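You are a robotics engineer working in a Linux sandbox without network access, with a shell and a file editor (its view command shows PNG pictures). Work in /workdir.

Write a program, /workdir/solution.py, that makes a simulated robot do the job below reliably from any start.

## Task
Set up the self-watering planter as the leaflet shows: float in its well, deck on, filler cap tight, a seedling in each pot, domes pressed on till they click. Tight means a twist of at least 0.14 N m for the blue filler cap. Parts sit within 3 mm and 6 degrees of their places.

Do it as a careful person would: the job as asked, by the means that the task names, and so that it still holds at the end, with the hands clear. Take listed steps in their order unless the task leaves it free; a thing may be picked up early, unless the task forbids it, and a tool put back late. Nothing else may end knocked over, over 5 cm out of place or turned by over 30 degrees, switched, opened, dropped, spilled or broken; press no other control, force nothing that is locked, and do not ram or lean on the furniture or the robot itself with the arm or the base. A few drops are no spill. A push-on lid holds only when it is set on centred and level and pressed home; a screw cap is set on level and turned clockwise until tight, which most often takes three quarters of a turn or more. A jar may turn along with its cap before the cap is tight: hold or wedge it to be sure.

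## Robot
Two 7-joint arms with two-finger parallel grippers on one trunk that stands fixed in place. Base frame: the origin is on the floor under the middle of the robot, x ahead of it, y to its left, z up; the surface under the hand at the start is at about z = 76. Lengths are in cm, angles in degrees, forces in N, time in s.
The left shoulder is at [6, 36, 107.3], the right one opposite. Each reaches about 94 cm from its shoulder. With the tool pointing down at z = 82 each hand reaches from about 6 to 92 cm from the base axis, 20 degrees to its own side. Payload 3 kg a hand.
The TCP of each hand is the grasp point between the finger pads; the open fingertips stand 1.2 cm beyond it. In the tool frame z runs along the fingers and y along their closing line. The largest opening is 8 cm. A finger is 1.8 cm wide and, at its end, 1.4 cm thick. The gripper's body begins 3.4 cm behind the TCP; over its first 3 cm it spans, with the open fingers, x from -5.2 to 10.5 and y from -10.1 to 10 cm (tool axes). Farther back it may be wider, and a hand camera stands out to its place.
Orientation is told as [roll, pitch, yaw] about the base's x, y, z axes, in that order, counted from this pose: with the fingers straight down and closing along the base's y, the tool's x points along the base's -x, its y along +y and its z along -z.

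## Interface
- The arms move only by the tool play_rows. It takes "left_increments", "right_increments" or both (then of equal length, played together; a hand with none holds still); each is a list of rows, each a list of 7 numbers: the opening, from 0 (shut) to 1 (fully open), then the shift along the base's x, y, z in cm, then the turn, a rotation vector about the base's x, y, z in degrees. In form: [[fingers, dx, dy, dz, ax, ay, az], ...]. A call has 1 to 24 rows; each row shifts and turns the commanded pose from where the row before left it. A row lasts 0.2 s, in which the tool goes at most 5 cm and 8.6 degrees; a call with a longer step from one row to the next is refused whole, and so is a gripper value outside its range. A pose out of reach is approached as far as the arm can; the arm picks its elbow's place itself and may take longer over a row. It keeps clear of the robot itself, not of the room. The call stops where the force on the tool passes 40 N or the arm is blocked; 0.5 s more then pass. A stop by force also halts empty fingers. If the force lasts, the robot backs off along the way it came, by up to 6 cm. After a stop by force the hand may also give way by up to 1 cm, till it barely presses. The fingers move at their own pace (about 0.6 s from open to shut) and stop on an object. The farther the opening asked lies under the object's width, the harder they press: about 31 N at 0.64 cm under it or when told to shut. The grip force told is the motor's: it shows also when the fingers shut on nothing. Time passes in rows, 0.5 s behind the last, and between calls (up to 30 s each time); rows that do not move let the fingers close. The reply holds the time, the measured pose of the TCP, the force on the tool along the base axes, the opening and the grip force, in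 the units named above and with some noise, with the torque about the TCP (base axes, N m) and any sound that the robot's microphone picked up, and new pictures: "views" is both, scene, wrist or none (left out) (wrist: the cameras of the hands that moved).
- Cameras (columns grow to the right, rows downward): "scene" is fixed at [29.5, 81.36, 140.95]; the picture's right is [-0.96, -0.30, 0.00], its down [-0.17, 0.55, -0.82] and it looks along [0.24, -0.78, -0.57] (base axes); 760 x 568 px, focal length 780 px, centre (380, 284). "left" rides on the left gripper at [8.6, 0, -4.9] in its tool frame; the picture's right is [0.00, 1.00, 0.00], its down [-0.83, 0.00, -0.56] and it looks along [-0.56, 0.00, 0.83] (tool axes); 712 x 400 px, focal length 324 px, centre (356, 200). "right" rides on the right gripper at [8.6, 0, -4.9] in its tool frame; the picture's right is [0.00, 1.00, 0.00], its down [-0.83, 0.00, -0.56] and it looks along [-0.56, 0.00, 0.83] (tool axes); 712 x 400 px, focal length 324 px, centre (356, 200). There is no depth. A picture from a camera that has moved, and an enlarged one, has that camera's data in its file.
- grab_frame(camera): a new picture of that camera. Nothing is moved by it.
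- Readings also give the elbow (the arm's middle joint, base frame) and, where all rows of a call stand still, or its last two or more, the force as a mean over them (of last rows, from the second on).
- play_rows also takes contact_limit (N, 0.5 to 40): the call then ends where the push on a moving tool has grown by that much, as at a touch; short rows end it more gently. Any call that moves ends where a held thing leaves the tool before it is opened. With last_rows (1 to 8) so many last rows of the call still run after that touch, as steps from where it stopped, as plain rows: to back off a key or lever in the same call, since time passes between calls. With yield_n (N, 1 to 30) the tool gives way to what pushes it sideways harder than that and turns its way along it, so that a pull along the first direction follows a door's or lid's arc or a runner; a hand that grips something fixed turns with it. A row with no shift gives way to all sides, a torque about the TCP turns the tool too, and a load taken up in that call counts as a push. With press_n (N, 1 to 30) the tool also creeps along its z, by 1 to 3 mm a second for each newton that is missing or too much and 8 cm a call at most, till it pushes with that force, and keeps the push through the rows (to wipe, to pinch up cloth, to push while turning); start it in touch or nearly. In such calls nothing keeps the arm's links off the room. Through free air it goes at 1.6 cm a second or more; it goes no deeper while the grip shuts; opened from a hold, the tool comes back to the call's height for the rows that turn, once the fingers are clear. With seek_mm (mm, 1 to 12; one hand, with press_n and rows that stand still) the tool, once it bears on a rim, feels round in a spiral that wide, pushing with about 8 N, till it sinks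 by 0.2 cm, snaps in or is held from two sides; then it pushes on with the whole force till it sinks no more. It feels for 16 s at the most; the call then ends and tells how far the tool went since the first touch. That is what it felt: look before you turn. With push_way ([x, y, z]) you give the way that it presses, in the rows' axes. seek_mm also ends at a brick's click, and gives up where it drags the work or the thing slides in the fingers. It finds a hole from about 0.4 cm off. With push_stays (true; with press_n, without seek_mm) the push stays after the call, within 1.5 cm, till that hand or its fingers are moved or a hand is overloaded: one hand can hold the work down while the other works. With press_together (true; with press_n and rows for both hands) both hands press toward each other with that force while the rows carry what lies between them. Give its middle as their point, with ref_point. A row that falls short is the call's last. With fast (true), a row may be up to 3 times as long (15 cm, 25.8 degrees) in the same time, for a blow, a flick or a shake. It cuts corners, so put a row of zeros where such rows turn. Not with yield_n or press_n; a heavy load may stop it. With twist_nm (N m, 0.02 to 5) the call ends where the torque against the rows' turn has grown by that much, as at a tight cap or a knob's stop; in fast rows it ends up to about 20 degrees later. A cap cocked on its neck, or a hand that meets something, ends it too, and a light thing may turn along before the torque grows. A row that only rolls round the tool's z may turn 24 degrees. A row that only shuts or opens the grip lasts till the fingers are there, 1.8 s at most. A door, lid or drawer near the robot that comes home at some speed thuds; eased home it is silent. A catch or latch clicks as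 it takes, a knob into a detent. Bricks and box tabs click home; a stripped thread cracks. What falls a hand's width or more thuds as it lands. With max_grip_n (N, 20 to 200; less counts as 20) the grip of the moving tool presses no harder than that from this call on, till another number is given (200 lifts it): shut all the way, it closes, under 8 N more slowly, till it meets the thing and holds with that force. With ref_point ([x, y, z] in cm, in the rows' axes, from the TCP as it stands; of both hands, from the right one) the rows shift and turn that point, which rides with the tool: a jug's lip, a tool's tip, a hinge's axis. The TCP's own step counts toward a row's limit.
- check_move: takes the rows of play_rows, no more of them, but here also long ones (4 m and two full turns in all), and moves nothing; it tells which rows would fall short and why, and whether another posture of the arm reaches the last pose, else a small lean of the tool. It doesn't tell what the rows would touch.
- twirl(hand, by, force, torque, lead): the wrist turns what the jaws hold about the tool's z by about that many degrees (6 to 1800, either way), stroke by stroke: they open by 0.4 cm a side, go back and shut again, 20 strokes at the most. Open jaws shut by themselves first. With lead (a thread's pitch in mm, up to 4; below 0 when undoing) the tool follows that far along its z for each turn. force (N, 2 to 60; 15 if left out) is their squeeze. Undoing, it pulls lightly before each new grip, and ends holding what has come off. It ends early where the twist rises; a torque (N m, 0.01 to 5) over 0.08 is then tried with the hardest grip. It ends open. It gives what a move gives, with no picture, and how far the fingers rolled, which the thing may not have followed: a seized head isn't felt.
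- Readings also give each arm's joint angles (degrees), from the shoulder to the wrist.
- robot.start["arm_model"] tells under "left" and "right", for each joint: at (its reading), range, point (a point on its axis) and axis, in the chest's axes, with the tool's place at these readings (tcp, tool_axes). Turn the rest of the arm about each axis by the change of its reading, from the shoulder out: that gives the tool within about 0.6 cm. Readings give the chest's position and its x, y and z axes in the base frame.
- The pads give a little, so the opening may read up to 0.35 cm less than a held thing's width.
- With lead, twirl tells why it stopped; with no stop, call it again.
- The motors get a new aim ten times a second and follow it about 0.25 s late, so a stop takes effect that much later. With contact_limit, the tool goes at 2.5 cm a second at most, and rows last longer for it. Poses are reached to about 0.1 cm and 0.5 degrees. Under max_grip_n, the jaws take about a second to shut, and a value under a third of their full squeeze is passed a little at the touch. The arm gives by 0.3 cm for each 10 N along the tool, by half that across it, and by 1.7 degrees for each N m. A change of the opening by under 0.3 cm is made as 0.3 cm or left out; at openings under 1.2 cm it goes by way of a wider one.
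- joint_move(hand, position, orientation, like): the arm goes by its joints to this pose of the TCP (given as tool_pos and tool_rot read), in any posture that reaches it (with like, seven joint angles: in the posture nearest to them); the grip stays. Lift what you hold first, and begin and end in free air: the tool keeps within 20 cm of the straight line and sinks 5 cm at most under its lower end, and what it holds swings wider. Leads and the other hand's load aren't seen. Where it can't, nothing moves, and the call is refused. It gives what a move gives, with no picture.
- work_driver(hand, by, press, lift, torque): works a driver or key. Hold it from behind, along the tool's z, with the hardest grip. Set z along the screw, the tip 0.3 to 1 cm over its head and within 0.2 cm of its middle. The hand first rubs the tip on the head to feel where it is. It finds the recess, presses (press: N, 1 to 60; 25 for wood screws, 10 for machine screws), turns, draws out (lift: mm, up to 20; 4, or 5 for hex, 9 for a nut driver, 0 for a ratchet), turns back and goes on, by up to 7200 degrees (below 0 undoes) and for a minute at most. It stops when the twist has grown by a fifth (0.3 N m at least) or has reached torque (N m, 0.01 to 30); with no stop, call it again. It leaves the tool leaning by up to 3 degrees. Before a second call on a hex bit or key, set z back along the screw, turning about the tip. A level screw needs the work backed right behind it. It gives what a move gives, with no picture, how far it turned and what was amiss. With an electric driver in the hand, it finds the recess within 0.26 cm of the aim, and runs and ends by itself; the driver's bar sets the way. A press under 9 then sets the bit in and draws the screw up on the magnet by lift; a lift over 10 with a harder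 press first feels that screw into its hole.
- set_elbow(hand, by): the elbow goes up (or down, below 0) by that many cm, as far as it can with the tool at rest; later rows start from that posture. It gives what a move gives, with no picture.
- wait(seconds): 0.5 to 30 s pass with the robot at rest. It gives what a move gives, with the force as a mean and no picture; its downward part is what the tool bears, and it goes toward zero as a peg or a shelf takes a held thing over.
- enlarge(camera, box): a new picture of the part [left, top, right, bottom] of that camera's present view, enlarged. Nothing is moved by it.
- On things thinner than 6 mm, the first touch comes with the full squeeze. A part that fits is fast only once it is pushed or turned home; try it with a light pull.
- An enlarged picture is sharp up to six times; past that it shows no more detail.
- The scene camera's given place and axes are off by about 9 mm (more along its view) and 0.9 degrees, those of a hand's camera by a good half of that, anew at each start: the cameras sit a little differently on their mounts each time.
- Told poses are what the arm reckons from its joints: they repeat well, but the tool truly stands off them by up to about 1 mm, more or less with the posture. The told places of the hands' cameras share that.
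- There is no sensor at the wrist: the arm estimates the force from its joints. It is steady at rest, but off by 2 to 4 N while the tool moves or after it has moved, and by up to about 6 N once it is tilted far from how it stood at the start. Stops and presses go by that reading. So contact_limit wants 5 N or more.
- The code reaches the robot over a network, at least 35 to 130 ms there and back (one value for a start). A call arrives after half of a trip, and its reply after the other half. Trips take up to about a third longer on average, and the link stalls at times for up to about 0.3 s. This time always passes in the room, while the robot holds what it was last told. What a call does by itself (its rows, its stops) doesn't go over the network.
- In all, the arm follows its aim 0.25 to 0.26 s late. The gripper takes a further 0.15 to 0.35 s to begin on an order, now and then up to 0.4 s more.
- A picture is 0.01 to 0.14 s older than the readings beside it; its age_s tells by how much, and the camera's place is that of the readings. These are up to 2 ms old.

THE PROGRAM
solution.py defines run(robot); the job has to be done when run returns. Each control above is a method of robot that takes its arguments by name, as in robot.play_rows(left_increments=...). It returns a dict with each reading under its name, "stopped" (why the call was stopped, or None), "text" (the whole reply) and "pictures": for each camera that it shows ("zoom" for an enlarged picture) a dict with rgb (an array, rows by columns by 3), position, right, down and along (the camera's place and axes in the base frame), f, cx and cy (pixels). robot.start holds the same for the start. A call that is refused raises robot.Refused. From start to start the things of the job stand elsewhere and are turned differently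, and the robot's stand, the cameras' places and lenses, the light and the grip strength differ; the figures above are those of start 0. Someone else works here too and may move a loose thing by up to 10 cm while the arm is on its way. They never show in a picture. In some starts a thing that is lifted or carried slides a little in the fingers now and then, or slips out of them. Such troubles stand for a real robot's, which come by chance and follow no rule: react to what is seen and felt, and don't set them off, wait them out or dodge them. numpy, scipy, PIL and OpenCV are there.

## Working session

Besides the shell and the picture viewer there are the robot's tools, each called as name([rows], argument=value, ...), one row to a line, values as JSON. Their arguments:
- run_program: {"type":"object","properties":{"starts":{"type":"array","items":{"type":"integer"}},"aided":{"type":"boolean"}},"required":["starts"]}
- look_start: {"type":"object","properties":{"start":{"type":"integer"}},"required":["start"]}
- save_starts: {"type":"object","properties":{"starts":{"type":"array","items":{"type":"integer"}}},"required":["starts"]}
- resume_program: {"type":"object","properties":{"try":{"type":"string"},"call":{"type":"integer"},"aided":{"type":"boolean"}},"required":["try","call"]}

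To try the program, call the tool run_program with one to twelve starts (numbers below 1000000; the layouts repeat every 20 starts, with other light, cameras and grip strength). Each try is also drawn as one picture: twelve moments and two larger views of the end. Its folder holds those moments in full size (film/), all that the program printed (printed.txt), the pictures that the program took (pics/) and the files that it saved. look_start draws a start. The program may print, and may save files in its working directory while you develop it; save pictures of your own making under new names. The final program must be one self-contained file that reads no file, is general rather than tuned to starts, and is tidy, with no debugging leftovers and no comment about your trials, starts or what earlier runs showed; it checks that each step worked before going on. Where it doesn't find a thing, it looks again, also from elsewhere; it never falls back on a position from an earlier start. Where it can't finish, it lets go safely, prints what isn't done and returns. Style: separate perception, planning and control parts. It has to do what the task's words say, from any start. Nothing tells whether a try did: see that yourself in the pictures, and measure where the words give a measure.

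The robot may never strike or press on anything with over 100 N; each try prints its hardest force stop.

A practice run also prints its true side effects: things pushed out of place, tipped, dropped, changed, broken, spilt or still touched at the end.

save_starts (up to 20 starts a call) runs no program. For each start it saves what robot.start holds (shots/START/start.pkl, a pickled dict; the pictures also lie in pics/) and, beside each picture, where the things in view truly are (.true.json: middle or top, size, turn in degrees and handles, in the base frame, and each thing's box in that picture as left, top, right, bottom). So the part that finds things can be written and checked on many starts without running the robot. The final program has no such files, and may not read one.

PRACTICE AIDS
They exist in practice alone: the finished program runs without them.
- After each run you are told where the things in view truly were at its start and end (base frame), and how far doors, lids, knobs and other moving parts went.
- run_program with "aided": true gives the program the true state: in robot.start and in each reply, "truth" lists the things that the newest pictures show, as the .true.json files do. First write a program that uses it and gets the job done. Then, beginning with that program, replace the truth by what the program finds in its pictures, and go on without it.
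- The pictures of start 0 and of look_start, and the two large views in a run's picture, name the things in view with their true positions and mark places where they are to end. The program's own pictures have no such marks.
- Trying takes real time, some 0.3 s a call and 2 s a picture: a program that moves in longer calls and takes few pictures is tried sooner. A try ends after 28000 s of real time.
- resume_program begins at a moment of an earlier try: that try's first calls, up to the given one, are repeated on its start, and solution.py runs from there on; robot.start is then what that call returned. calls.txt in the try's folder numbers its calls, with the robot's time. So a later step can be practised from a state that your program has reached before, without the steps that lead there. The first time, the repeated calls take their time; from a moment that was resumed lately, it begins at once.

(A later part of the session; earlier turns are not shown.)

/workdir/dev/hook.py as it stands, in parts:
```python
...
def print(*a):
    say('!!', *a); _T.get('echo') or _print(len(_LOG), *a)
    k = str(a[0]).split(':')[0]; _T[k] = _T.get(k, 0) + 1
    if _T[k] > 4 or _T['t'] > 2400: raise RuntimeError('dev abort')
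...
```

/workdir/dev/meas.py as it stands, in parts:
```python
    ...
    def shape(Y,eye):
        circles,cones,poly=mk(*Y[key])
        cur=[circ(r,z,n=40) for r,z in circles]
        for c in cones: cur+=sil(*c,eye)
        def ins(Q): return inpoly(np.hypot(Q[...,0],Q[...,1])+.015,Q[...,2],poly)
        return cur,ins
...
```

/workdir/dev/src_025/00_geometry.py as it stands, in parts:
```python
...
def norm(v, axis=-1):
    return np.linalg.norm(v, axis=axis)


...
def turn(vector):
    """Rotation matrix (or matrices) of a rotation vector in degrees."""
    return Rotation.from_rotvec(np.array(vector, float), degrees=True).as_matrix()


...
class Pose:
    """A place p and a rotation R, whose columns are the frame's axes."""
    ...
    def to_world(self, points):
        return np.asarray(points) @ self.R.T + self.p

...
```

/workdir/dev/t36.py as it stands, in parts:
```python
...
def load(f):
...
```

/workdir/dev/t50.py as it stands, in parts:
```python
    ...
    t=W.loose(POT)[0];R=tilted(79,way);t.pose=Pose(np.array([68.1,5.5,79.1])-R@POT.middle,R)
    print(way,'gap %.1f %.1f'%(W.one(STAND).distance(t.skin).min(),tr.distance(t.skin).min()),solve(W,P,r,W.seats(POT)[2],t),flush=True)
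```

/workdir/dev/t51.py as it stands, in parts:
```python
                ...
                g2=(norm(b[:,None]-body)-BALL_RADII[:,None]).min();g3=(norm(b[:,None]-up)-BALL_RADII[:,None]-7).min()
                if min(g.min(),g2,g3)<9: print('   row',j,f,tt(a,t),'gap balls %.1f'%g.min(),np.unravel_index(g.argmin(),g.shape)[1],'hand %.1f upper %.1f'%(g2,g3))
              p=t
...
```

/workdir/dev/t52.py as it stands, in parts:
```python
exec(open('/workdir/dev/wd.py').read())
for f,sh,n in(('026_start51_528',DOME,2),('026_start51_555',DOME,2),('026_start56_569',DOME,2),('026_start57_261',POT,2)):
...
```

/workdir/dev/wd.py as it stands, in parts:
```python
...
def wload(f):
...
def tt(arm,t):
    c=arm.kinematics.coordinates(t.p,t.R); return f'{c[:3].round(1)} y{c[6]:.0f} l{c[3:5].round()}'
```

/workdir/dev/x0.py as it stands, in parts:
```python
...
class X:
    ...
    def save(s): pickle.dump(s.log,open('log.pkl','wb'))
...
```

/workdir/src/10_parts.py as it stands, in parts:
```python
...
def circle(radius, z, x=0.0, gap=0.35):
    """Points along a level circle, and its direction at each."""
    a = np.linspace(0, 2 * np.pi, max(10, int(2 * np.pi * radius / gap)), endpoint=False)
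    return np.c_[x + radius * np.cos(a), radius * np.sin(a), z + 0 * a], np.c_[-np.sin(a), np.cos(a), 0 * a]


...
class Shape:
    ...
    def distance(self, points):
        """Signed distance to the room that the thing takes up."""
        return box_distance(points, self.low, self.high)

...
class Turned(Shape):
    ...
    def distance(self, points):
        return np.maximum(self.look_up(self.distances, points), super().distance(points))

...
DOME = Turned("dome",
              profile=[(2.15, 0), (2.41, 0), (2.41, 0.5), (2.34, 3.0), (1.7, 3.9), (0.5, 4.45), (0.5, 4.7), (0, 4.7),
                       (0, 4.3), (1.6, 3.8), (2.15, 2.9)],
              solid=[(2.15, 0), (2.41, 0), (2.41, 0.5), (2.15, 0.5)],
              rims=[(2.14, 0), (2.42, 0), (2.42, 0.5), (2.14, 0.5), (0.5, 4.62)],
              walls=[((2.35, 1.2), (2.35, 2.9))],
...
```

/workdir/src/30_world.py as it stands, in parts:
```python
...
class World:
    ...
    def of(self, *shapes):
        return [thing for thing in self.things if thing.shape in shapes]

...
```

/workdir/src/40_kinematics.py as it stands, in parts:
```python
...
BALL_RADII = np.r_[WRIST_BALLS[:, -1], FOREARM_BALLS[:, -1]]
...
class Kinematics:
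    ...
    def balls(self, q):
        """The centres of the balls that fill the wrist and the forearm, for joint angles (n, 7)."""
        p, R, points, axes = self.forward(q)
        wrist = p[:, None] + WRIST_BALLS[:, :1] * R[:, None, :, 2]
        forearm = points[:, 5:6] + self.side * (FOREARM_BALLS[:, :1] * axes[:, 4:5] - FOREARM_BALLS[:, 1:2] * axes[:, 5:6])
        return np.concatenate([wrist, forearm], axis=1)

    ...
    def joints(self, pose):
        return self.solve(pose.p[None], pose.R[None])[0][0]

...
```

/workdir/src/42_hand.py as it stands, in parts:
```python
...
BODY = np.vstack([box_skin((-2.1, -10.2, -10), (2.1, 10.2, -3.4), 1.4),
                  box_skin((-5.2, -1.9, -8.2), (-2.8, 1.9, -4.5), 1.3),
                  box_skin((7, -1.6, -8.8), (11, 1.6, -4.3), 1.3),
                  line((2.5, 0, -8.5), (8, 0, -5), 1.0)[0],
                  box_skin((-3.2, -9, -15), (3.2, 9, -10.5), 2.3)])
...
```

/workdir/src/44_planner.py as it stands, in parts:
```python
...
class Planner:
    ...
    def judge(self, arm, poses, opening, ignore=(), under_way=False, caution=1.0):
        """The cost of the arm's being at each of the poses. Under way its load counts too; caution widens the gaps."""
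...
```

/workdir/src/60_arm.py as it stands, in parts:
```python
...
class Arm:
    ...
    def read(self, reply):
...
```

```bash
cd /workdir && cat src/30_world.py src/40_kinematics.py src/42_hand.py
```

```text
# ======================================================================================================
# Perception: what is known of the table, kept up to date from new pictures
# ======================================================================================================

COUNTS = {FLOAT: 1, CAP: 1, POT: 3, PLUG: 3, DOME: 3}
STAND_Z = TABLE_Z + BOARD.THICKNESS - STAND.low[2]


class Seat:
    """Where a part belongs on another (its base), how far above that the two first meet, and how far it then goes in."""

    def __init__(self, shape, base, offset, entry, travel=0.0):
        self.shape, self.base, self.offset, self.entry, self.travel = shape, base, offset, entry, travel

    @property
    def pose(self):
        return self.base.pose @ self.offset

    @property
    def up(self):
        return self.base.pose.axis

    def depth(self, thing):
        return -self.pose.to_local(thing.pose.p)[2]

    def holds(self, thing, within=0.3, tilt=5.0):
        """Whether the thing sits here."""
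        pose = self.pose.along(-np.clip(self.depth(thing), 0, self.travel))
        angle = angle_between(pose.axis, thing.pose.axis) if self.shape.round else pose.off(thing.pose)[1]
        return thing.shape is self.shape and norm(thing.middle - pose.to_world(self.shape.middle)) < within and angle < tilt


class World:
    """The known things, and those of them that belong to the planter by now (fitted)."""

    def __init__(self):
        self.things, self.fitted, self.level = [], [], None
        self.clutter, self.doubted_places = Clutter(), []

    def of(self, *shapes):
        return [thing for thing in self.things if thing.shape in shapes]

    def one(self, shape):
        return self.of(shape)[0]

    def loose(self, *shapes):
        return [thing for thing in self.of(*shapes) if thing not in self.fitted]

    def others(self, *things):
        return [other for other in self.things if other not in things and other.shape is not BOARD]

    def missing(self):
        return [shape for shape, count in COUNTS.items() if len(self.of(shape)) < count]

    def ground(self, without=None):
        bearers = self.of(BOARD, STAND, TROUGH, DECK) + [thing for thing in self.fitted if thing.shape.round]
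        return Ground([thing for thing in bearers if thing is not without])

    def stands_firm(self, trough):
        """Whether the trough is level, and borne wherever something will be pressed onto it."""
        under = Ground(self.of(BOARD)).under(trough.pose.to_world(rectangle(12.5, 1.6, 0)[0]))
        return trough.pose.tilt < 2 and np.ptp(under) < 0.3

    def is_on_planter(self, thing):
        return np.all(abs(self.one(TROUGH).pose.to_local(thing.middle)[:2]) < TROUGH.HALF)

    def seats(self, shape):
        trough, deck = self.one(TROUGH), self.one(DECK)
        pots = [pot for pot in self.of(POT) if pot in self.fitted]
        pots.sort(key=lambda pot: deck.pose.to_local(pot.pose.p)[0])
        places = {FLOAT: [(trough, TROUGH.WELL_X, 0.8, 2.6)],
                  DECK: [(trough, 0, 5.3, 1.1)],
                  CAP: [(deck, DECK.NECK_X, 1.55, 0.57, 0.6)],
                  POT: [(deck, x, -2.5, 3.0) for x in DECK.HOLES_X],
                  PLUG: [(pot, 0, 0.4, 3.6) for pot in pots],
                  DOME: [(pot, 0, 4.1, 2.9, 0.1) for pot in pots]}
        return [Seat(shape, base, Pose([x, 0, z]), *lengths) for base, x, z, *lengths in places[shape]]

    def search(self, thing, views):
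        return Search(thing.shape, views, self.ground(thing), self.others(thing))

    def shift(self, thing, pose):
        """Gives the thing a new pose; the whole planter goes along with a part of it."""
        before = thing.pose
        thing.move_to(pose)
        if thing in self.fitted:
            motion = (thing.pose @ before.inverse()).rigid()
            for other in self.fitted:
                if other is not thing:
                    other.pose = motion @ other.pose

    def find_large(self, board, views, close_views):
        """Finds deck, trough and leaflet around the board, and calibrates the cameras on the first two."""
        clear = clearest_views(views, board.middle, [], 6)
        deck = Search(DECK, clear, Ground(height=STAND_Z)).long_thing(board.middle, 24)
        calibrate([deck], views + close_views, [])
        trough = Search(TROUGH, clear, Ground([board])).long_thing(board.middle, 24, (0.3, 4))
        if min(deck.score, trough.score) < 0.3 or calibrate([deck, trough], views + close_views, [deck, trough]) < 0.6:
            raise Trouble("the trough and the deck don't show clearly")
        board = Search(BOARD, views, Ground(), [deck, trough]).long_thing(board.middle, 2)
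        leaflet = Search(LEAFLET, views[::2], Ground(), [deck, trough]).long_thing(board.middle, 36)
        self.things, self.fitted = [board, deck, trough] + [leaflet] * (leaflet.score > 0.25), [trough]
        self.level = trough.pose.p[2]

    def find_parts(self, shape, views, centre, half):
        """Adds the missing parts of that kind that show around the centre; returns the places of doubtful ones."""
        def distinct(things):
            kept = []
            for thing in sorted(things, key=lambda thing: -thing.score):
                if all(norm(thing.middle - other.middle) > 1.4 * shape.radius for other in kept + self.of(shape)):
                    kept.append(thing)
            return kept

        wanted, others, ground, found = COUNTS[shape] - len(self.of(shape)), self.others(), self.ground(), []
        for spot in Search(shape, views, ground, others).spots(centre[:2] - half, centre[:2] + half, wanted + 4):
            clear = clearest_views(views, spot, others, 5)
            if clear and sum(thing.score > 0.65 for thing in distinct(found)) < wanted:
                found.append(Search(shape, clear, ground, others).round_thing(spot))
        found = distinct(found)
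        self.things += [thing for thing in found[:wanted] if thing.score > LIKELY]
        return [thing.middle for thing in found if 0.25 < thing.score <= LIKELY]

    def find_again(self, thing, views):
        """Finds the planter, or the loose deck, within a hand's width of where it was."""
        others = self.loose(*COUNTS)
        if thing in self.fitted:
            thing = self.one(TROUGH)
            found = Search(Assembly(self.fitted), views, Ground(self.of(BOARD)), others).long_thing(thing.middle, 14, (0.3, 4))
        else:
            on_stand = Search(DECK, views, Ground(height=STAND_Z), others).long_thing(thing.middle, 14, (0.3, 4))
            found = self.search(thing, views).fallen_thing(thing.middle, 14, on_stand)
        if found.certainty < LIKELY:
            raise Lost(thing, f"the {thing.name} is not to be found")
        self.shift(thing, found.pose)
        if thing in self.fitted and abs(thing.pose.p[2] - self.level) > 0.3:
            self.level = thing.pose.p[2]

    def refit(self, thing, views):
        """Brings the place of a thing up to date."""
        search, standing = self.search(thing, views), thing.pose.tilt < 1.5 or thing in self.fitted
        found = search.near(thing.pose, 0.03 if standing else 5, height=0.08 if standing else 0.2)
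        if thing in self.loose(*COUNTS) and found.match < (0.68 if standing else 0.6):
            other = search.round_thing(thing.middle)
            if other.match > found.match + 0.08 and other.score > found.score:
                found = other
        if found.certainty < LIKELY or angle_between(found.pose.axis, thing.pose.axis) > 25:
            raise Lost(thing, f"the {thing.name} is no longer as it was seen")
        self.shift(thing, found.pose)

    def refit_planter(self, views):
        """Brings the planter's place up to date. It slides about, but keeps its height and its tilt."""
        trough = self.one(TROUGH)
        search = Search(Assembly(self.fitted), views, None, self.others(*self.fitted))
        found = search.near(trough.pose.at_height(self.level), 0.03, height=0.02)
        if found.match < 0.45:
            raise Lost(trough, "the planter is no longer where it was seen")
        self.shift(trough, found.pose)

    def refit_base(self, base, view):
        """Corrects the planter's place from a close picture of that part of it."""
        found = self.search(base, [view]).fitted(Belief(base.pose, (0.1, 0.1, 0.01), (0.03, 0.03, 0.05)), 0.2)
        if found.match > 0.4:
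            self.shift(base, found.pose)

    def seen_in(self, seat, thing, views):
        """Whether the pictures show the thing in that seat; if so, it belongs to the planter from now on."""
        def best(shift, tilt, reach):
            starts = [seat.pose.along(-depth) for depth in np.arange(0, seat.travel + 0.1, 0.3)]
            return max((search.fitted(Belief(start, shift, tilt), reach) for start in starts), key=lambda found: found.match)

        search = self.search(thing, views)
        seated, free = best(0.05, 0.3, 0.2), best(0.5, 5, 0.6)
        least = 0.35 if thing.shape in (FLOAT, PLUG) else LIKELY
        if seated.certainty < least or free.match > seated.match + 0.12 and not seat.holds(free):
            return False
        self.admit(thing, seat, seat.depth(seated))
        return True

    def admit(self, thing, seat, depth):
        thing.pose = seat.pose.along(-np.clip(depth, 0, seat.travel))
        self.things += [thing] * (thing not in self.things)
        self.fitted += [thing] * (thing not in self.fitted)

    def find_seated(self, shape, views):
        """Looks whether a missing part sits in one of its seats."""
        for seat in self.seats(shape):
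            if seat.base in self.fitted and shape in self.missing() and not any(map(seat.holds, self.of(shape))):
                self.seen_in(seat, Thing(shape, seat.pose), views)

    def check_neighbours(self, view, but):
        """Sees that the loose parts that the picture should show plainly are there. Each place is doubted but once."""
        for thing in self.loose(*COUNTS):
            plain = view.scale(thing.middle) > 9 and view.shows(thing.skin, self.others(thing)).mean() > 0.9
            if plain and thing is not but and all(norm(thing.middle - place) > 1 for place in self.doubted_places):
                if self.search(thing, [view]).near(thing.pose, 2, 0.6).certainty < 0.35:
                    self.doubted_places.append(thing.middle)
                    raise Lost(thing, f"a {thing.name} is no longer where it was seen")


# ======================================================================================================
# Planning: the arm's reach
# ======================================================================================================

# Balls on the tool's axis (z, radius), and in the bent forearm (back from the wrist, inward, radius).
WRIST_BALLS = np.array([(-12, 4.8), (-16, 4.8), (-20, 4.8), (-25, 4.8)])
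FOREARM_BALLS = np.array([(0, -1, 5.5), (0, 7, 5.2), (7, 9, 4.2), (13, 8, 4.5), (19, 4.5, 5.5), (26, 0, 6), (33, 0, 6.5)])
BALL_RADII = np.r_[WRIST_BALLS[:, -1], FOREARM_BALLS[:, -1]]
# The same, and balls around the hand and from the shoulder to the elbow.
BULK_RADII = np.r_[BALL_RADII, 9, 12, 9, 7, 7]


class Kinematics:
    """One arm's joints, from the model that the robot tells. Works on many poses at once."""

    def __init__(self, hand, start):
        model = start["arm_model"][hand]
        chest = Pose(start["chest position"], np.array(start["chest axes"]).T)
        self.side = SIDE[hand]
        self.rest = np.array(model["at"])
        self.limits = np.array(model["range"])
        self.points = chest.to_world(model["point"])
        self.axes = unit(np.array(model["axis"]) @ chest.R.T)
        self.tool = chest @ Pose(model["tcp"], Rotation.from_matrix(np.array(model["tool_axes"]).T).as_matrix())

    def forward(self, q):
        """TCP places and rotations, and the joints' points and axes, for joint angles (n, 7)."""
        R, t = np.tile(np.eye(3), (len(q), 1, 1)), np.zeros((len(q), 3))
        points, axes = [], []
        for j in range(7):
            points.append(R @ self.points[j] + t)
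            axes.append(R @ self.axes[j])
            R = R @ turn((q[:, j:j + 1] - self.rest[j]) * self.axes[j])
            t = points[-1] - R @ self.points[j]
        return R @ self.tool.p + t, R @ self.tool.R, np.stack(points, 1), np.stack(axes, 1)

    def balls(self, q):
        """The centres of the balls that fill the wrist and the forearm, for joint angles (n, 7)."""
        p, R, points, axes = self.forward(q)
        wrist = p[:, None] + WRIST_BALLS[:, :1] * R[:, None, :, 2]
        forearm = points[:, 5:6] + self.side * (FOREARM_BALLS[:, :1] * axes[:, 4:5] - FOREARM_BALLS[:, 1:2] * axes[:, 5:6])
        return np.concatenate([wrist, forearm], axis=1)

    def bulk(self, q):
        """The centres of the balls that hold the whole arm."""
        p, R, points, _ = self.forward(q)
        upper_arm = np.linspace(points[:, 1], points[:, 3], 4, axis=1)
        return np.concatenate([self.balls(q), (p - 7 * R[..., 2])[:, None], upper_arm], axis=1)

    def coordinates(self, p, R):
        """Tool poses as rows of place, swing from straight down, and yaw counted within the wrist's range."""
        lean = swing(-EZ, R[..., 2])
        level = turn(-lean) @ R
        yaw = bearing(-level[..., 0])
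        middle = bearing(p - self.points[0]) + self.side * self.limits[6].mean()
        return np.concatenate([p, lean, (middle + wrap(yaw - middle))[..., None]], axis=-1)

    @staticmethod
    def poses(coordinates):
        return coordinates[..., :3], turn(coordinates[..., 3:6]) @ turn(coordinates[..., 6:] * EZ) @ TOOL_DOWN

    def solve(self, p, R):
        """Joint angles for tool poses, followed from the rest posture, and the degrees left to the nearest limit."""
        q = np.tile(self.rest, (len(p), 1))
        first, last = self.coordinates(self.tool.p, self.tool.R), self.coordinates(p, R)
        for share in np.r_[np.linspace(0, 1, 15)[1:], np.ones(5)]:
            aim_p, aim_R = self.poses(first + share * (last - first))
            now_p, now_R, points, axes = self.forward(q)
            miss = np.c_[(aim_p - now_p) / 30, np.radians(turn_vector(aim_R @ now_R.transpose(0, 2, 1)))]
            J = np.concatenate([np.cross(axes, now_p[:, None] - points) / 30, axes], axis=2)
            step = J @ np.linalg.solve(J.transpose(0, 2, 1) @ J + 2e-3 * np.eye(6), miss[..., None])
            q = q + np.degrees(np.clip(step[..., 0], -0.6, 0.6))
        room = np.minimum(q - self.limits[:, 0], self.limits[:, 1] - q).min(axis=1)
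        room = np.minimum.reduce([room, q[:, 3] - 38, 125 - abs(q[:, 4]), q[:, 5] + 5])
        return q, np.where(norm(miss) < 0.01, room, -90.0)

    def joints(self, pose):
        return self.solve(pose.p[None], pose.R[None])[0][0]

    def reaches(self, pose, room=4.0):
        return self.solve(pose.p[None], pose.R[None])[1][0] > room

    def halfway(self, a, b):
        return Pose(*self.poses((self.coordinates(a.p, a.R) + self.coordinates(b.p, b.R)) / 2))

    def between(self, a, b, step, turn_step, eased=False):
        """The tool poses after a, up to b, no farther apart than the given steps; eased, they start and end slowly."""
        first, last = self.coordinates(a.p, a.R), self.coordinates(b.p, b.R)
        change = last - first
        turning = norm([norm(change[3:6]), change[6]]) * (1 + 0.3 * (norm(change[3:6]) > 5))
        for n in itertools.count(1):
            sizes = np.minimum(0.3 * np.minimum(np.arange(1, n + 1), np.arange(n, 0, -1)), 1) if eased else np.ones(n)
            if sizes.sum() >= max(norm(change[:3]) / step, turning / turn_step):
                shares = np.cumsum(sizes) / sizes.sum()
                return [Pose(p, R) for p, R in zip(*self.poses(first + shares[:, None] * change))]


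# ======================================================================================================
# Planning: the hand, and the ways to hold each part
# ======================================================================================================

TIP = box_skin((-0.9, 0, -0.6), (0.9, 1.45, 1.2), 0.5)
ROOT = box_skin((-1.05, 0, -3.4), (1.05, 1.45, -0.6), 0.75)
ROOT[:, 1] += np.interp(ROOT[:, 2], (-2.4, -0.6), (1.15, 0))
BODY = np.vstack([box_skin((-2.1, -10.2, -10), (2.1, 10.2, -3.4), 1.4),
                  box_skin((-5.2, -1.9, -8.2), (-2.8, 1.9, -4.5), 1.3),
                  box_skin((7, -1.6, -8.8), (11, 1.6, -4.3), 1.3),
                  line((2.5, 0, -8.5), (8, 0, -5), 1.0)[0],
                  box_skin((-3.2, -9, -15), (3.2, 9, -10.5), 2.3)])


def hand_points(opening):
    """Groups of points over the hand, in the tool frame, each with the gap that it should keep."""
    def both(finger):
        return np.vstack([(finger + opening / 2 * EY) * [1, side, 1] for side in (1, -1)])
    return [(both(TIP), 0.3), (both(ROOT), 0.5), (BODY, 1.2)]


class Grips:
    """The tool poses, in a part's own frame, in which it can be held, and how much each is to be avoided."""

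    def __init__(self, width, pads, yaws=(0,), leans=range(-170, 181, 10), spare=1.6, back=0.0, frame=Pose()):
        self.width, self.opening, self.release = width, width + spare, width + 0.6 * spare
        self.poses, self.costs = [], []
        for (*pad, cost), yaw, lean in itertools.product(pads, yaws, leans):
            self.poses.append(frame @ Pose(pad, tool_rotation(yaw, lean)).along(-PAD - back))
            self.costs.append(cost)


def by_fingertips(width, *heights):
    return Grips(width, [(0, 0, z, 0) for z in heights], (0, 7.5), spare=1.0, back=0.5)


def end_to_end(shape, out):
    """Grips on a lying part's two ends, that far above its axis."""
    return Grips(shape.height, [(shape.height / 2, 0, out, 0)], (90, -90), span(20, 10), 1.2, frame=Pose(R=turn(-90 * EY)))


GRIPS = {
    FLOAT: Grips(0.8, [(0, 0, 5.2, 0), (0.6, 0, 5.2, 2), (-0.6, 0, 5.2, 2)], spare=2.2),
    CAP: Grips(3.3, [(0, 0, 1.08, 0), (0, 0, 1.42, 1.5), (0, 0, 0.75, 0), (0, 0, 0.42, 0), (0, 0, 0.08, 1.5)]),
    POT: Grips(4.7, [(0, 0, 3.5, 0), (0, 0, 4.2, 0.5), (0, 0, 4.5, 4)]),
    PLUG: Grips(3.3, [(0, 0, 4.0, 0), (0, 0, 4.75, 0.5), (0, 0, 5.0, 4)]),
    DOME: Grips(4.75, [(0, 0, 1.9, 0), (0, 0, 2.4, 0.5), (0, 0, 1.3, 0.5)]),
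    DECK: Grips(2.2, [(0.8, 0, 0.25, 0), (0.8, 0, 1.03, 5)], yaws=(90, -90), leans=(0,), spare=2.2),
    TROUGH: Grips(0.95, [(0, 3.25, 5.0, 0), (0, -3.25, 5.0, 0)], yaws=(0, 180), leans=(0,), spare=1.8),
}
# Poorer grips, which will do to move a part out of a tight place.
SPARE_GRIPS = {
    FLOAT: [by_fingertips(1.7, 0.6, 1.6), end_to_end(FLOAT, 0.3)],
    CAP: [by_fingertips(3.3, 0.4, 1.1), end_to_end(CAP, 1.0)],
    POT: [by_fingertips(4.7, 3.5), by_fingertips(3.8, 1.0), end_to_end(POT, 1.55)],
    PLUG: [by_fingertips(3.3, 4.0, 3.0), by_fingertips(3.0, 1.2)],
    DOME: [by_fingertips(4.75, 1.0, 2.2), end_to_end(DOME, 0.3)],
    DECK: [Grips(2.2, [(x, 0, z, abs(x) + 6 * z) for x in (0.8, -5.6) for z in (0.25, 0.65, 1.03)], (90, -90), span(40, 10), 1.6)],
}

# The tilt at which each part lies on its side; one from which it falls onto its foot, and one onto its side.
LYING = {FLOAT: 90, CAP: 90, POT: 79, PLUG: 84, DOME: 89}
RIGHTING = {FLOAT: 12, CAP: 28, POT: 16, PLUG: 12, DOME: 24}
TOPPLING = {FLOAT: 90, CAP: 102, POT: 115, PLUG: 84, DOME: 110}


def spins(pose, shape, step=15):
    """The poses that are all the same for that shape; the first has its y level."""
    if not shape.round:
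        return [pose]
    first = Pose(pose.p, tilted(pose.tilt, bearing(pose.axis) if pose.tilt > 3 else 0.0)).aligned(pose.axis)
    return [first @ Pose(R=R) for R in yawed(np.arange(0, 360, step))]
```

```bash
cd /workdir && cat dev/t46.py dev/wd.py dev/tr.py; ls dev/*.pkl | head -50; cat dev/hook.py
```

```text
"dump the world at a call: t46.py RUN call"
import sys
RUN0,N=sys.argv[1],int(sys.argv[2])
src=open('/workdir/dev/replay.py').read()
a,b=src.split("_T['echo']=True")
sys.argv=['x',RUN0,'quiet',str(N)]+sys.argv[3:]
exec(a);_p=print
exec("_T['echo']=True"+b)
j=STATE['job'];w=j.world;names={id(v):k for k,v in globals().items() if k.isupper()}
pickle.dump(dict(things=[(names[id(t.shape)],t.pose.p,t.pose.R,t in w.fitted) for t in w.things],level=w.level,seen=w.clutter.seen,bare=w.clutter.bare,explained=w.clutter.explained,
  start=pickle.load(open(RUN+'/log.pkl','rb'))[0],arms=[(a.pose.p,a.pose.R,a.opening) for a in j.mover.arms]),open(f'/workdir/dev/wd_{RUN0}_{N}.pkl','wb'))
print(len(_LOG),[(t.name,t.middle.round(1)) for t in w.things])
import sys,glob,os,pickle,time
os.environ['OMP_NUM_THREADS']='1';os.environ['OPENBLAS_NUM_THREADS']='1'
for _f in sorted(glob.glob('/workdir/src/[0-9]*.py')): exec(compile(open(_f).read(),_f,'exec'))
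_s=open('/workdir/dev/lib.py').read();exec(_s[_s.index('def draw'):])
np.set_printoptions(precision=2,suppress=True,linewidth=200)
def wload(f):
    d=pickle.load(open(f,'rb'));w=World();w.level=d['level']
    for n,p,R,fit in d['things']:
        t=Thing(globals()[n],Pose(p,R));w.things.append(t)
        if fit: w.fitted.append(t)
    w.fitted.sort(key=lambda t:t.shape is not TROUGH)
    c=w.clutter;c.seen,c.bare,c.explained=d['seen'],d['bare'],d['explained'];c.conclude([])
    class R: start=d['start']
    arms=[Arm(R,h) for h in HANDS]
    for a,(p,Rm,o) in zip(arms,d['arms']): a.pose=Pose(p,Rm);a.opening=a.order=o
    return w,Planner(w,arms),arms
def tt(arm,t):
    c=arm.kinematics.coordinates(t.p,t.R); return f'{c[:3].round(1)} y{c[6]:.0f} l{c[3:5].round()}'
import pickle,sys,numpy as np
run,a,b,h=sys.argv[1],int(sys.argv[2]),int(sys.argv[3]),sys.argv[4]
names=sys.argv[5:]
start,log=pickle.load(open(f'/workdir/runs/{run}/log.pkl','rb'))
truth=None
for i,(n,k,r) in enumerate(log,1):
    if isinstance(r,str): continue
    if r.get('truth'): truth=r['truth']
    if a<=i<=b and h+'_tool_pos' in r:
        p=np.array(r[h+'_tool_pos']);s=''
        for nm in names:
            c=[t for t in truth if nm in t['name']]
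            if c:
                d=min(c,key=lambda t:np.linalg.norm(np.array(t['centre'])-p)); s+=f" |{nm} {d['centre']} t{d['tilt']}"
        print(i,n[:5],p,r[h+'_tool_rot'],r[h+'_opening'],r[h+'_contact_force'],s)
dev/X8.pkl
dev/X8b.pkl
dev/big0.pkl
dev/big1.pkl
dev/big10.pkl
dev/big11.pkl
dev/big12.pkl
dev/big13.pkl
dev/big14.pkl
dev/big15.pkl
dev/big16.pkl
dev/big17.pkl
dev/big18.pkl
dev/big19.pkl
dev/big2.pkl
dev/big3.pkl
dev/big4.pkl
dev/big5.pkl
dev/big6.pkl
dev/big7.pkl
dev/big8.pkl
dev/big9.pkl
dev/col.pkl
dev/fa_022_start13_207.pkl
dev/fa_022_start18_246.pkl
dev/fa_022_start18_600.pkl
dev/fa_022_start19_380.pkl
dev/fa_022_start2_133.pkl
dev/fa_025_start1_159.pkl
dev/fa_025_start3_160.pkl
dev/fa_025_start8_162.pkl
dev/held_017_start0.pkl
dev/held_017_start15.pkl
dev/held_017_start8.pkl
dev/held_017_start9.pkl
dev/held_019_start1.pkl
dev/held_019_start14.pkl
dev/held_019_start15.pkl
dev/held_019_start16.pkl
dev/held_019_start17.pkl
dev/held_019_start2.pkl
dev/held_019_start4.pkl
dev/noway.pkl
dev/rp_023_start34_625.pkl
dev/rp_023_start34_642.pkl
dev/rp_024_start13_144.pkl
dev/rp_024_start13_195.pkl
dev/small0.pkl
dev/small1.pkl
dev/small10.pkl


# ---------------- development hooks (not part of the final program) ----------------
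import pickle, time, traceback
np.set_printoptions(precision=2, suppress=True, linewidth=200)
_LOG, _T = [], {'truth': [], 't': 0}
_NAMES = {'white planter trough': TROUGH, 'cork float': FLOAT, 'green planter deck': DECK, 'small clay pot': POT, 'basil seedling plug': PLUG, 'clear dome': DOME, 'blue filler cap': CAP}
_OUT = []
def say(*a):
    _OUT.append(' '.join(map(str, ('%5.0f' % _T['t'], len(_LOG), *a))))
    if _T.get('echo'): _print(_OUT[-1])
_print = print
def print(*a):
    say('!!', *a); _T.get('echo') or _print(len(_LOG), *a)
    k = str(a[0]).split(':')[0]; _T[k] = _T.get(k, 0) + 1
    if _T[k] > 4 or _T['t'] > 2400: raise RuntimeError('dev abort')
class Spy:
    def __init__(s, robot): s.robot, s.start, s.Refused = robot, robot.start, robot.Refused
    def __getattr__(s, name):
        def call(**k):
            t0, s0 = time.time(), _T['t']
            try: r = getattr(s.robot, name)(**k)
            except s.Refused as e:
                _LOG.append((name, k, str(e))); say('REFUSED', name, e); raise
            _LOG.append((name, k, {**r, 'pictures': {c: {**p, 'rgb': cv2.imencode('.png', np.asarray(p['rgb']))[1]} for c, p in (r.get('pictures') or {}).items()}}))
            if r.get('truth'): _T['truth'] = r['truth']
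            _T['t'] = r.get('time_s', _T['t']); _T.setdefault('wall', []).append((name, time.time() - t0, _T['t'] - s0, len(k.get('left_increments') or k.get('right_increments') or [])))
            extra = [l for l in r['text'].split('\n') if l.strip() and not l.startswith(('left_', 'right_', 'chest', 'time_s', 'stops so far')) and 'joints allow' not in l]
            if name not in ('grab_frame', 'enlarge') and extra and 'every row is in reach' not in r['text']:
                h = k.get('hand') or ('left' if 'left_increments' in k else 'right')
                say('  ', name, {a: b for a, b in k.items() if 'incr' not in a}, ' / '.join(extra).replace("; the commanded pose now lies on the row's line, as far along as the tool got", '')[:330], r.get(h + '_tool_pos'), r.get(h + '_contact_force'))
            return r
        return call
def terr(t):
    c = [q for q in _T['truth'] if _NAMES.get(q['name']) is t.shape]
    if not c: return ''
    q = min(c, key=lambda q: norm(t.middle - q['centre']))
    return f" err{t.middle - q['centre']} tilt {t.pose.tilt:.1f}/{q['tilt']}" + ('' if t.shape.round else f" yaw{wrap(t.pose.yaw - q['yaw']):.1f}")
def after(cls, name, f):
    old = getattr(cls, name)
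    def new(*a, **k):
        r = old(*a, **k); f(r, *a, **k); return r
    setattr(cls, name, new)
def before(cls, name, f):
    old = getattr(cls, name)
    def new(*a, **k):
        f(*a, **k); return old(*a, **k)
    setattr(cls, name, new)
def tool_text(arm, t):
    c = arm.kinematics.coordinates(t.p, t.R); return f'{c[:3].round(1)} y{c[6]:.0f} l{c[3:5].round()}'
_F = []
after(Search, 'fitted', lambda r, *a: _F.append(r))
def best(shape):
    c = [t for t in _F if t.shape is shape]; _F[:] = [t for t in _F if t.shape is not shape]
    t = max(c, key=lambda t: t.score, default=None); return f's{t.score:.2f} m{t.match:.2f} n{len(c)}' if t else ''
before(World, 'refit', lambda *a: _F.clear())
before(World, 'refit_planter', lambda *a: _F.clear())
after(World, 'refit', lambda r, w, t, v: say('  refit', t.name, len(v), best(t.shape), t.middle, f't{t.pose.tilt:.0f}', terr(t)))
after(World, 'refit_planter', lambda r, w, v: say('  planter', [f'{f.match:.2f}' for f in _F], terr(w.one(TROUGH))) or _F.clear())
before(World, 'seen_in', lambda *a: _F.clear())
after(World, 'seen_in', lambda r, w, s, t, v: say('  seen_in', t.name, r, [(round(f.score, 2), round(f.match, 2), s.pose.to_local(f.pose.p).round(2).tolist(), round(angle_between(f.pose.axis, s.up).item(), 1)) for f in (max(_F[:len(_F) // 2], key=lambda f: f.match), max(_F[len(_F) // 2:], key=lambda f: f.match))]))
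after(World, 'refit_base', lambda r, w, t, a: say('  base', t.name, [f'{f.match:.2f}' for f in _F], t.middle, terr(t)))
after(World, 'find_again', lambda r, w, t, v: say('  found again', t.name, best(t.shape), t.middle, round(t.pose.yaw), terr(t)))
after(World, 'find_parts', lambda r, w, sh, v, c, h: say('  parts', sh.name, [(t.middle.round(1).tolist(), round(t.score, 2), round(t.pose.tilt)) for t in w.loose(sh)], 'doubt', len(r)))
after(World, 'find_large', lambda r, w, *a: say('  large', [(t.name, t.middle.round(1).tolist(), round(t.score, 2), round(t.pose.yaw), round(t.pose.tilt)) for t in w.things]))
after(Search, 'held', lambda r, s, pose, tool: say('  held', r.name, f'm{r.match:.2f}', 'slid', (r.middle - pose.to_world(r.shape.middle)) @ tool.R, turn_vector(r.pose.R @ pose.R.T) @ tool.R, terr(r)))
before(Handler, 'shove', lambda s, p: say('take shove', p.arm.hand, p.thing.name, f'cost {p.cost:.1f}', tool_text(p.arm, p.tool), p.shift))
before(Handler, 'take', lambda s, p: say('take', p.arm.hand, p.thing.name, f'w{p.grips.width} cost {p.cost:.1f}', tool_text(p.arm, p.thing.pose @ p.grip), '->', p.goal.p.round(1), f'tilt {p.thing.pose.tilt:.0f}>{p.goal.tilt:.0f}'))
after(Handler, 'lower', lambda r, s, arm, seat, tool: say('  lowered', f'left {r:.2f}', 'off', arm.pose.p - tool.p, 'F', arm.force, 'op', arm.opening, 'dq %.0f' % abs(arm.joints - arm.kinematics.solve(arm.pose.p[None], arm.pose.R[None])[0]).max()))
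after(Job, 'look_over', lambda r, j: say('  over', [(round(f.score, 2), round(f.match, 2)) for f in _F if f.shape is DOME]))
before(Job, 'attempt', lambda s, name, *a, **k: say('==', name))
after(Arm, 'unwind', lambda r, a: say('  unwound', a.hand, a.joints.round()))
_run = run
def run(robot):
    t0 = time.time()
    try: _run(Spy(robot))
    except Exception as e: say(traceback.format_exc()); _print(e if 'dev abort' in str(e) else traceback.format_exc()[-600:])
    finally:
        if not _T.get('echo'):
            open('trace.txt', 'w').write('\n'.join(_OUT) + '\n'); pickle.dump((dict(robot.start), _LOG), open('log.pkl', 'wb')); pickle.dump(_T.get('wall'), open('wall.pkl', 'wb'))
        _print('calls', len(_LOG), 'pictures', sum(l[0] in ('grab_frame', 'enlarge') for l in _LOG), 'sim %.0f real %.0f cpu %.0f' % (_T['t'], time.time() - t0, time.process_time()))
```

```bash
cd /workdir && python dev/tr.py 026_start51 464 475 right bottle 2>&1 | cut -c1-260
```

```text
464 play_ [ 80.62 -29.93  81.9 ] [0.0, 20.0, -104.9] 6.31 [0.4, 1.4, 2.5]  |bottle [92.0, -26.0, 85.7] t0
465 play_ [ 80.9  -28.79  78.57] [-0.1, 20.0, -105.4] 6.31 [2.1, -0.9, 1.7]  |bottle [92.0, -26.0, 85.7] t0
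466 play_ [ 80.91 -28.81  78.72] [-0.1, 20.0, -104.9] 6.31 [1.8, -0.2, 1.6]  |bottle [92.0, -26.0, 85.7] t0
467 play_ [ 80.91 -28.8   78.71] [-0.1, 20.0, -104.9] 6.31 [1.8, -0.2, 1.7]  |bottle [92.0, -26.0, 85.7] t0
468 play_ [ 80.9  -28.79  78.62] [-0.1, 20.0, -104.9] 6.31 [2.0, -0.1, 1.7]  |bottle [92.0, -26.0, 85.7] t0
469 play_ [ 80.92 -28.75  78.64] [0.3, 19.6, -104.8] 4.41 [1.5, 0.6, 0.9]  |bottle [92.0, -26.0, 85.7] t0
470 play_ [ 80.95 -28.74  82.11] [0.2, 19.6, -104.8] 4.41 [2.9, 0.7, -0.5]  |bottle [92.0, -26.0, 85.7] t0
472 play_ [61.47 -2.9  94.56] [0.3, 19.7, -45.1] 4.41 [2.5, 1.4, 0.3]  |bottle [91.4, -24.6, 85.7] t0
475 play_ [61.48 -2.75 90.04] [0.7, 19.5, -44.4] 4.52 [3.5, 1.6, 0.9] 
```

```bash
cd /workdir && ls dev/wd_*; (time python dev/t46.py 026_start51 470 own) 2>&1 | tail -5 | cut -c1-1500; cat dev/t47.py
```

```text
dev/wd_025_start1_102.pkl
dev/wd_026_start51_528.pkl
dev/wd_026_start51_555.pkl
dev/wd_026_start56_569.pkl
dev/wd_026_start57_261.pkl
470 [('work board', array([66.7, -5.1, 76.4])), ('deck', array([61.4, -5.2, 83.5])), ('trough', array([61.4, -5.2, 80. ])), ('leaflet', array([86.5, 15.6, 89.7])), ('pot', array([61.4, -9.2, 81.9])), ('pot', array([61.5,  3.6, 81.9])), ('pot', array([61.5, -2.8, 81.9])), ('seedling', array([61.5,  3.6, 83.6])), ('seedling', array([61.5, -2.8, 83.6])), ('seedling', array([61.4, -9.2, 83.6])), ('filler cap', array([ 61.3, -15.6,  84.1])), ('float', array([ 61.3, -15.6,  80.7])), ('dome', array([ 81. , -28.7,  81.8])), ('dome', array([61.5,  3.6, 86.3])), ("deck's stand", array([72.3, -5. , 77.6])), ('dome', array([ 78.9, -24.4,  78.4]))]

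real	1m11.880s
user	1m10.889s
sys	0m1.240s
"height maps of clutter in all stored worlds"
import sys
A=sys.argv[1:];sys.argv=['x']
exec(open('/workdir/dev/t10.py').read())
ims=[]
for s in [1,2,3,4,5,6,7,9,10,11,12,14,15,16,17]:
    W=perceived(s);c=W.clutter
    seen,bare,ex=(a.reshape(c.SIZE) for a in(c.seen,c.bare,c.explained))
    z=c.LOW[2]+c.CELL*np.arange(c.SIZE[2])
    taken=c.distances<=0
    unrefuted = bare < 0.05 * seen + 0.1
    labels = ndimage.label(unrefuted & (seen > 4) & ~ex, np.ones((3, 3, 3)))[0]
    often = np.flatnonzero(np.bincount(labels[seen > 8]) > 3)
    taken = np.isin(labels, [*labels[..., 0].flat, *often]) & (labels > 0)
    h=(taken*(z-76)).max(axis=2)
    im=cv2.applyColorMap(np.uint8(h/36*255),cv2.COLORMAP_JET)[...,::-1].copy();im[h==0]=40
    k=int((114-c.LOW[2])/c.CELL)
    im2=np.zeros_like(im)+40;im2[~unrefuted[...,k]]=(0,120,0);im2[c.distances[...,k]<4.5]=(150,150,0);im2[c.distances[...,k]<=3]=(250,150,0);im2[c.distances[...,k]<=1.5]=(255,0,0)
    out=[]
    for i in(im,im2):
        i=cv2.resize(i[::-1,::-1],None,fx=3,fy=3,interpolation=cv2.INTER_NEAREST)
        px=lambda p:(int((c.SIZE[1]-.5-(p[1]-c.LOW[1])/c.CELL)*3),int((c.SIZE[0]-.5-(p[0]-c.LOW[0])/c.CELL)*3))
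        for t in W.things:
            if t.shape.round: cv2.circle(i,px(t.middle),3,(255,255,255),1)
            else: cv2.polylines(i,[cv2.convexHull(np.int32([px(p) for p in t.skin]))],True,(200,200,200))
        b=W.one(DECK).middle-[5.8,0,0];cv2.circle(i,px(b+[20.6,-8,0]),3,(255,0,255),-1)
        cv2.putText(i,str(s),(2,14),0,.5,(255,255,255));out.append(i)
    ims.append(np.vstack(out))
save(ims,5)
```

```bash
cd /workdir && cat > dev/t53.py <<'E'
exec(open('/workdir/dev/wd.py').read())
w,P,arms=wload('/workdir/dev/wd_026_start51_470.pkl')
c=w.clutter
ims=[]
for z in (78,82,86,90,94,98):
    k=int(round((z-c.LOW[2])/c.CELL))
    d=c.distances[...,k]
    im=np.zeros(d.shape+(3,),np.uint8)+40
    im[d<4.5]=(150,150,0);im[d<=3]=(250,150,0);im[d<=1.5]=(255,80,0);im[d<=0]=(255,0,0)
    S=5
    i=cv2.resize(im[::-1,::-1],None,fx=S,fy=S,interpolation=cv2.INTER_NEAREST)
    px=lambda p:(int((c.SIZE[1]-.5-(p[1]-c.LOW[1])/c.CELL)*S),int((c.SIZE[0]-.5-(p[0]-c.LOW[0])/c.CELL)*S))
    for t in w.things:
        if t.shape.round: cv2.circle(i,px(t.middle),5,(255,255,255),1)
        else: cv2.polylines(i,[cv2.convexHull(np.int32([px(p) for p in t.skin]))],True,(200,200,200))
    cv2.circle(i,px([92,-26]),int(4/1.5*S),(0,255,255),1)
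    cv2.putText(i,str(z),(2,14),0,.5,(255,255,255));ims.append(i)
save(ims,3)
start,log=pickle.load(open('/workdir/runs/026_start51/log.pkl','rb'))
arm=arms[1]
n,k,r=log[471];print(n,list(k))
pose=arm.pose
for row in k['right_increments']:
    pose=Pose(pose.p+row[1:4],turn(np.array(row[4:]))@pose.R)
    pts=pose.to_world(BODY)
    gap=norm(pts[:,:2]-[92,-26])-4
    gap=np.where(pts[:,2]<95.5,gap,np.hypot(gap.clip(0),pts[:,2]-95.5))
    q=arm.kinematics.joints(pose);b=arm.kinematics.balls(q[None])[0]
    g2=np.hypot((norm(b[:,:2]-[92,-26])-4).clip(0),(b[:,2]-95.5).clip(0))-BALL_RADII
    print(tt(arm,pose),'gap %.1f'%gap.min(),BODY[gap.argmin()],pts[gap.argmin()],'clutter',c.distance(pts).min().round(1),'balls %.1f'%g2.min(), P.judge(arm,[pose],4.4,ignore=w.of(DOME),under_way=True,caution=4))
E
python dev/t53.py
```

```text
play_rows ['right_increments']
[ 80.4 -28.   82.5] y-103 l[19. -5.] gap -0.2 [ 2.1 10.2 -3.4] [ 90.51 -29.49  86.42] clutter 1.5 balls 5.1 [4.84]
[ 79.3 -26.5  83.2] y-100 l[18. -4.] gap -1.1 [ 2.1 10.2 -3.4] [ 89.47 -27.39  87.14] clutter -0.6 balls 5.3 [11.78]
[ 77.6 -24.3  84.2] y-95 l[18. -2.] gap 0.3 [ 1.05 10.2  -4.72] [ 87.72 -25.65  89.13] clutter -0.6 balls 6.1 [11.28]
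[ 75.8 -21.9  85.4] y-89 l[18. -0.] gap 2.0 [-2.1  10.2  -7.36] [ 86.01 -25.95  91.87] clutter 0.0 balls 7.5 [8.56]
[ 74.  -19.4  86.6] y-83 l[17.  2.] gap 3.9 [ -2.1  10.2 -10. ] [ 84.6  -23.21  95.58] clutter 1.5 balls 9.4 [3.68]
[ 72.1 -17.   87.7] y-78 l[17.  3.] gap 7.0 [ -2.1  10.2 -10. ] [ 83.09 -19.66  96.75] clutter 4.5 balls 11.6 [1.87]
[ 70.3 -14.6  88.9] y-72 l[16.  5.] gap 10.4 [ -3.2   9.  -10.5] [ 80.71 -17.62  98.05] clutter 8.1 balls 14.0 [1.61]
[ 68.4 -12.1  90.1] y-66 l[16.  7.] gap 14.0 [ -3.2   9.  -10.5] [ 79.16 -14.14  99.18] clutter 12.0 balls 16.6 [2.41]
[66.6 -9.7 91.3] y-61 l[15.  9.] gap 17.8 [ -3.2   9.  -10.5] [ 77.51 -10.67 100.3 ] clutter 13.3 balls 19.3 [0.27]
[64.8 -7.2 92.4] y-55 l[15. 10.] gap 21.6 [-5.2  1.9 -8.2] [ 70.63 -12.27  98.62] clutter 14.0 balls 22.1 [0.]
[63.1 -5.  93.5] y-50 l[14. 12.] gap 24.3 [-5.2  1.9 -8.2] [69.43 -9.59 99.59] clutter 16.2 balls 24.7 [0.]
[62.  -3.6 94.2] y-47 l[14. 13.] gap 26.1 [-5.2  1.9 -8.2] [ 68.61  -7.79 100.24] clutter 17.9 balls 26.4 [0.]
[61.5 -2.8 94.6] y-45 l[14. 14.] gap 27.0 [-5.2  1.9 -8.2] [ 68.19  -6.89 100.56] clutter 18.3 balls 27.3 [0.]
[61.5 -2.8 94.6] y-45 l[14. 14.] gap 27.0 [-5.2  1.9 -8.2] [ 68.19  -6.89 100.56] clutter 18.3 balls 27.3 [0.]
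```

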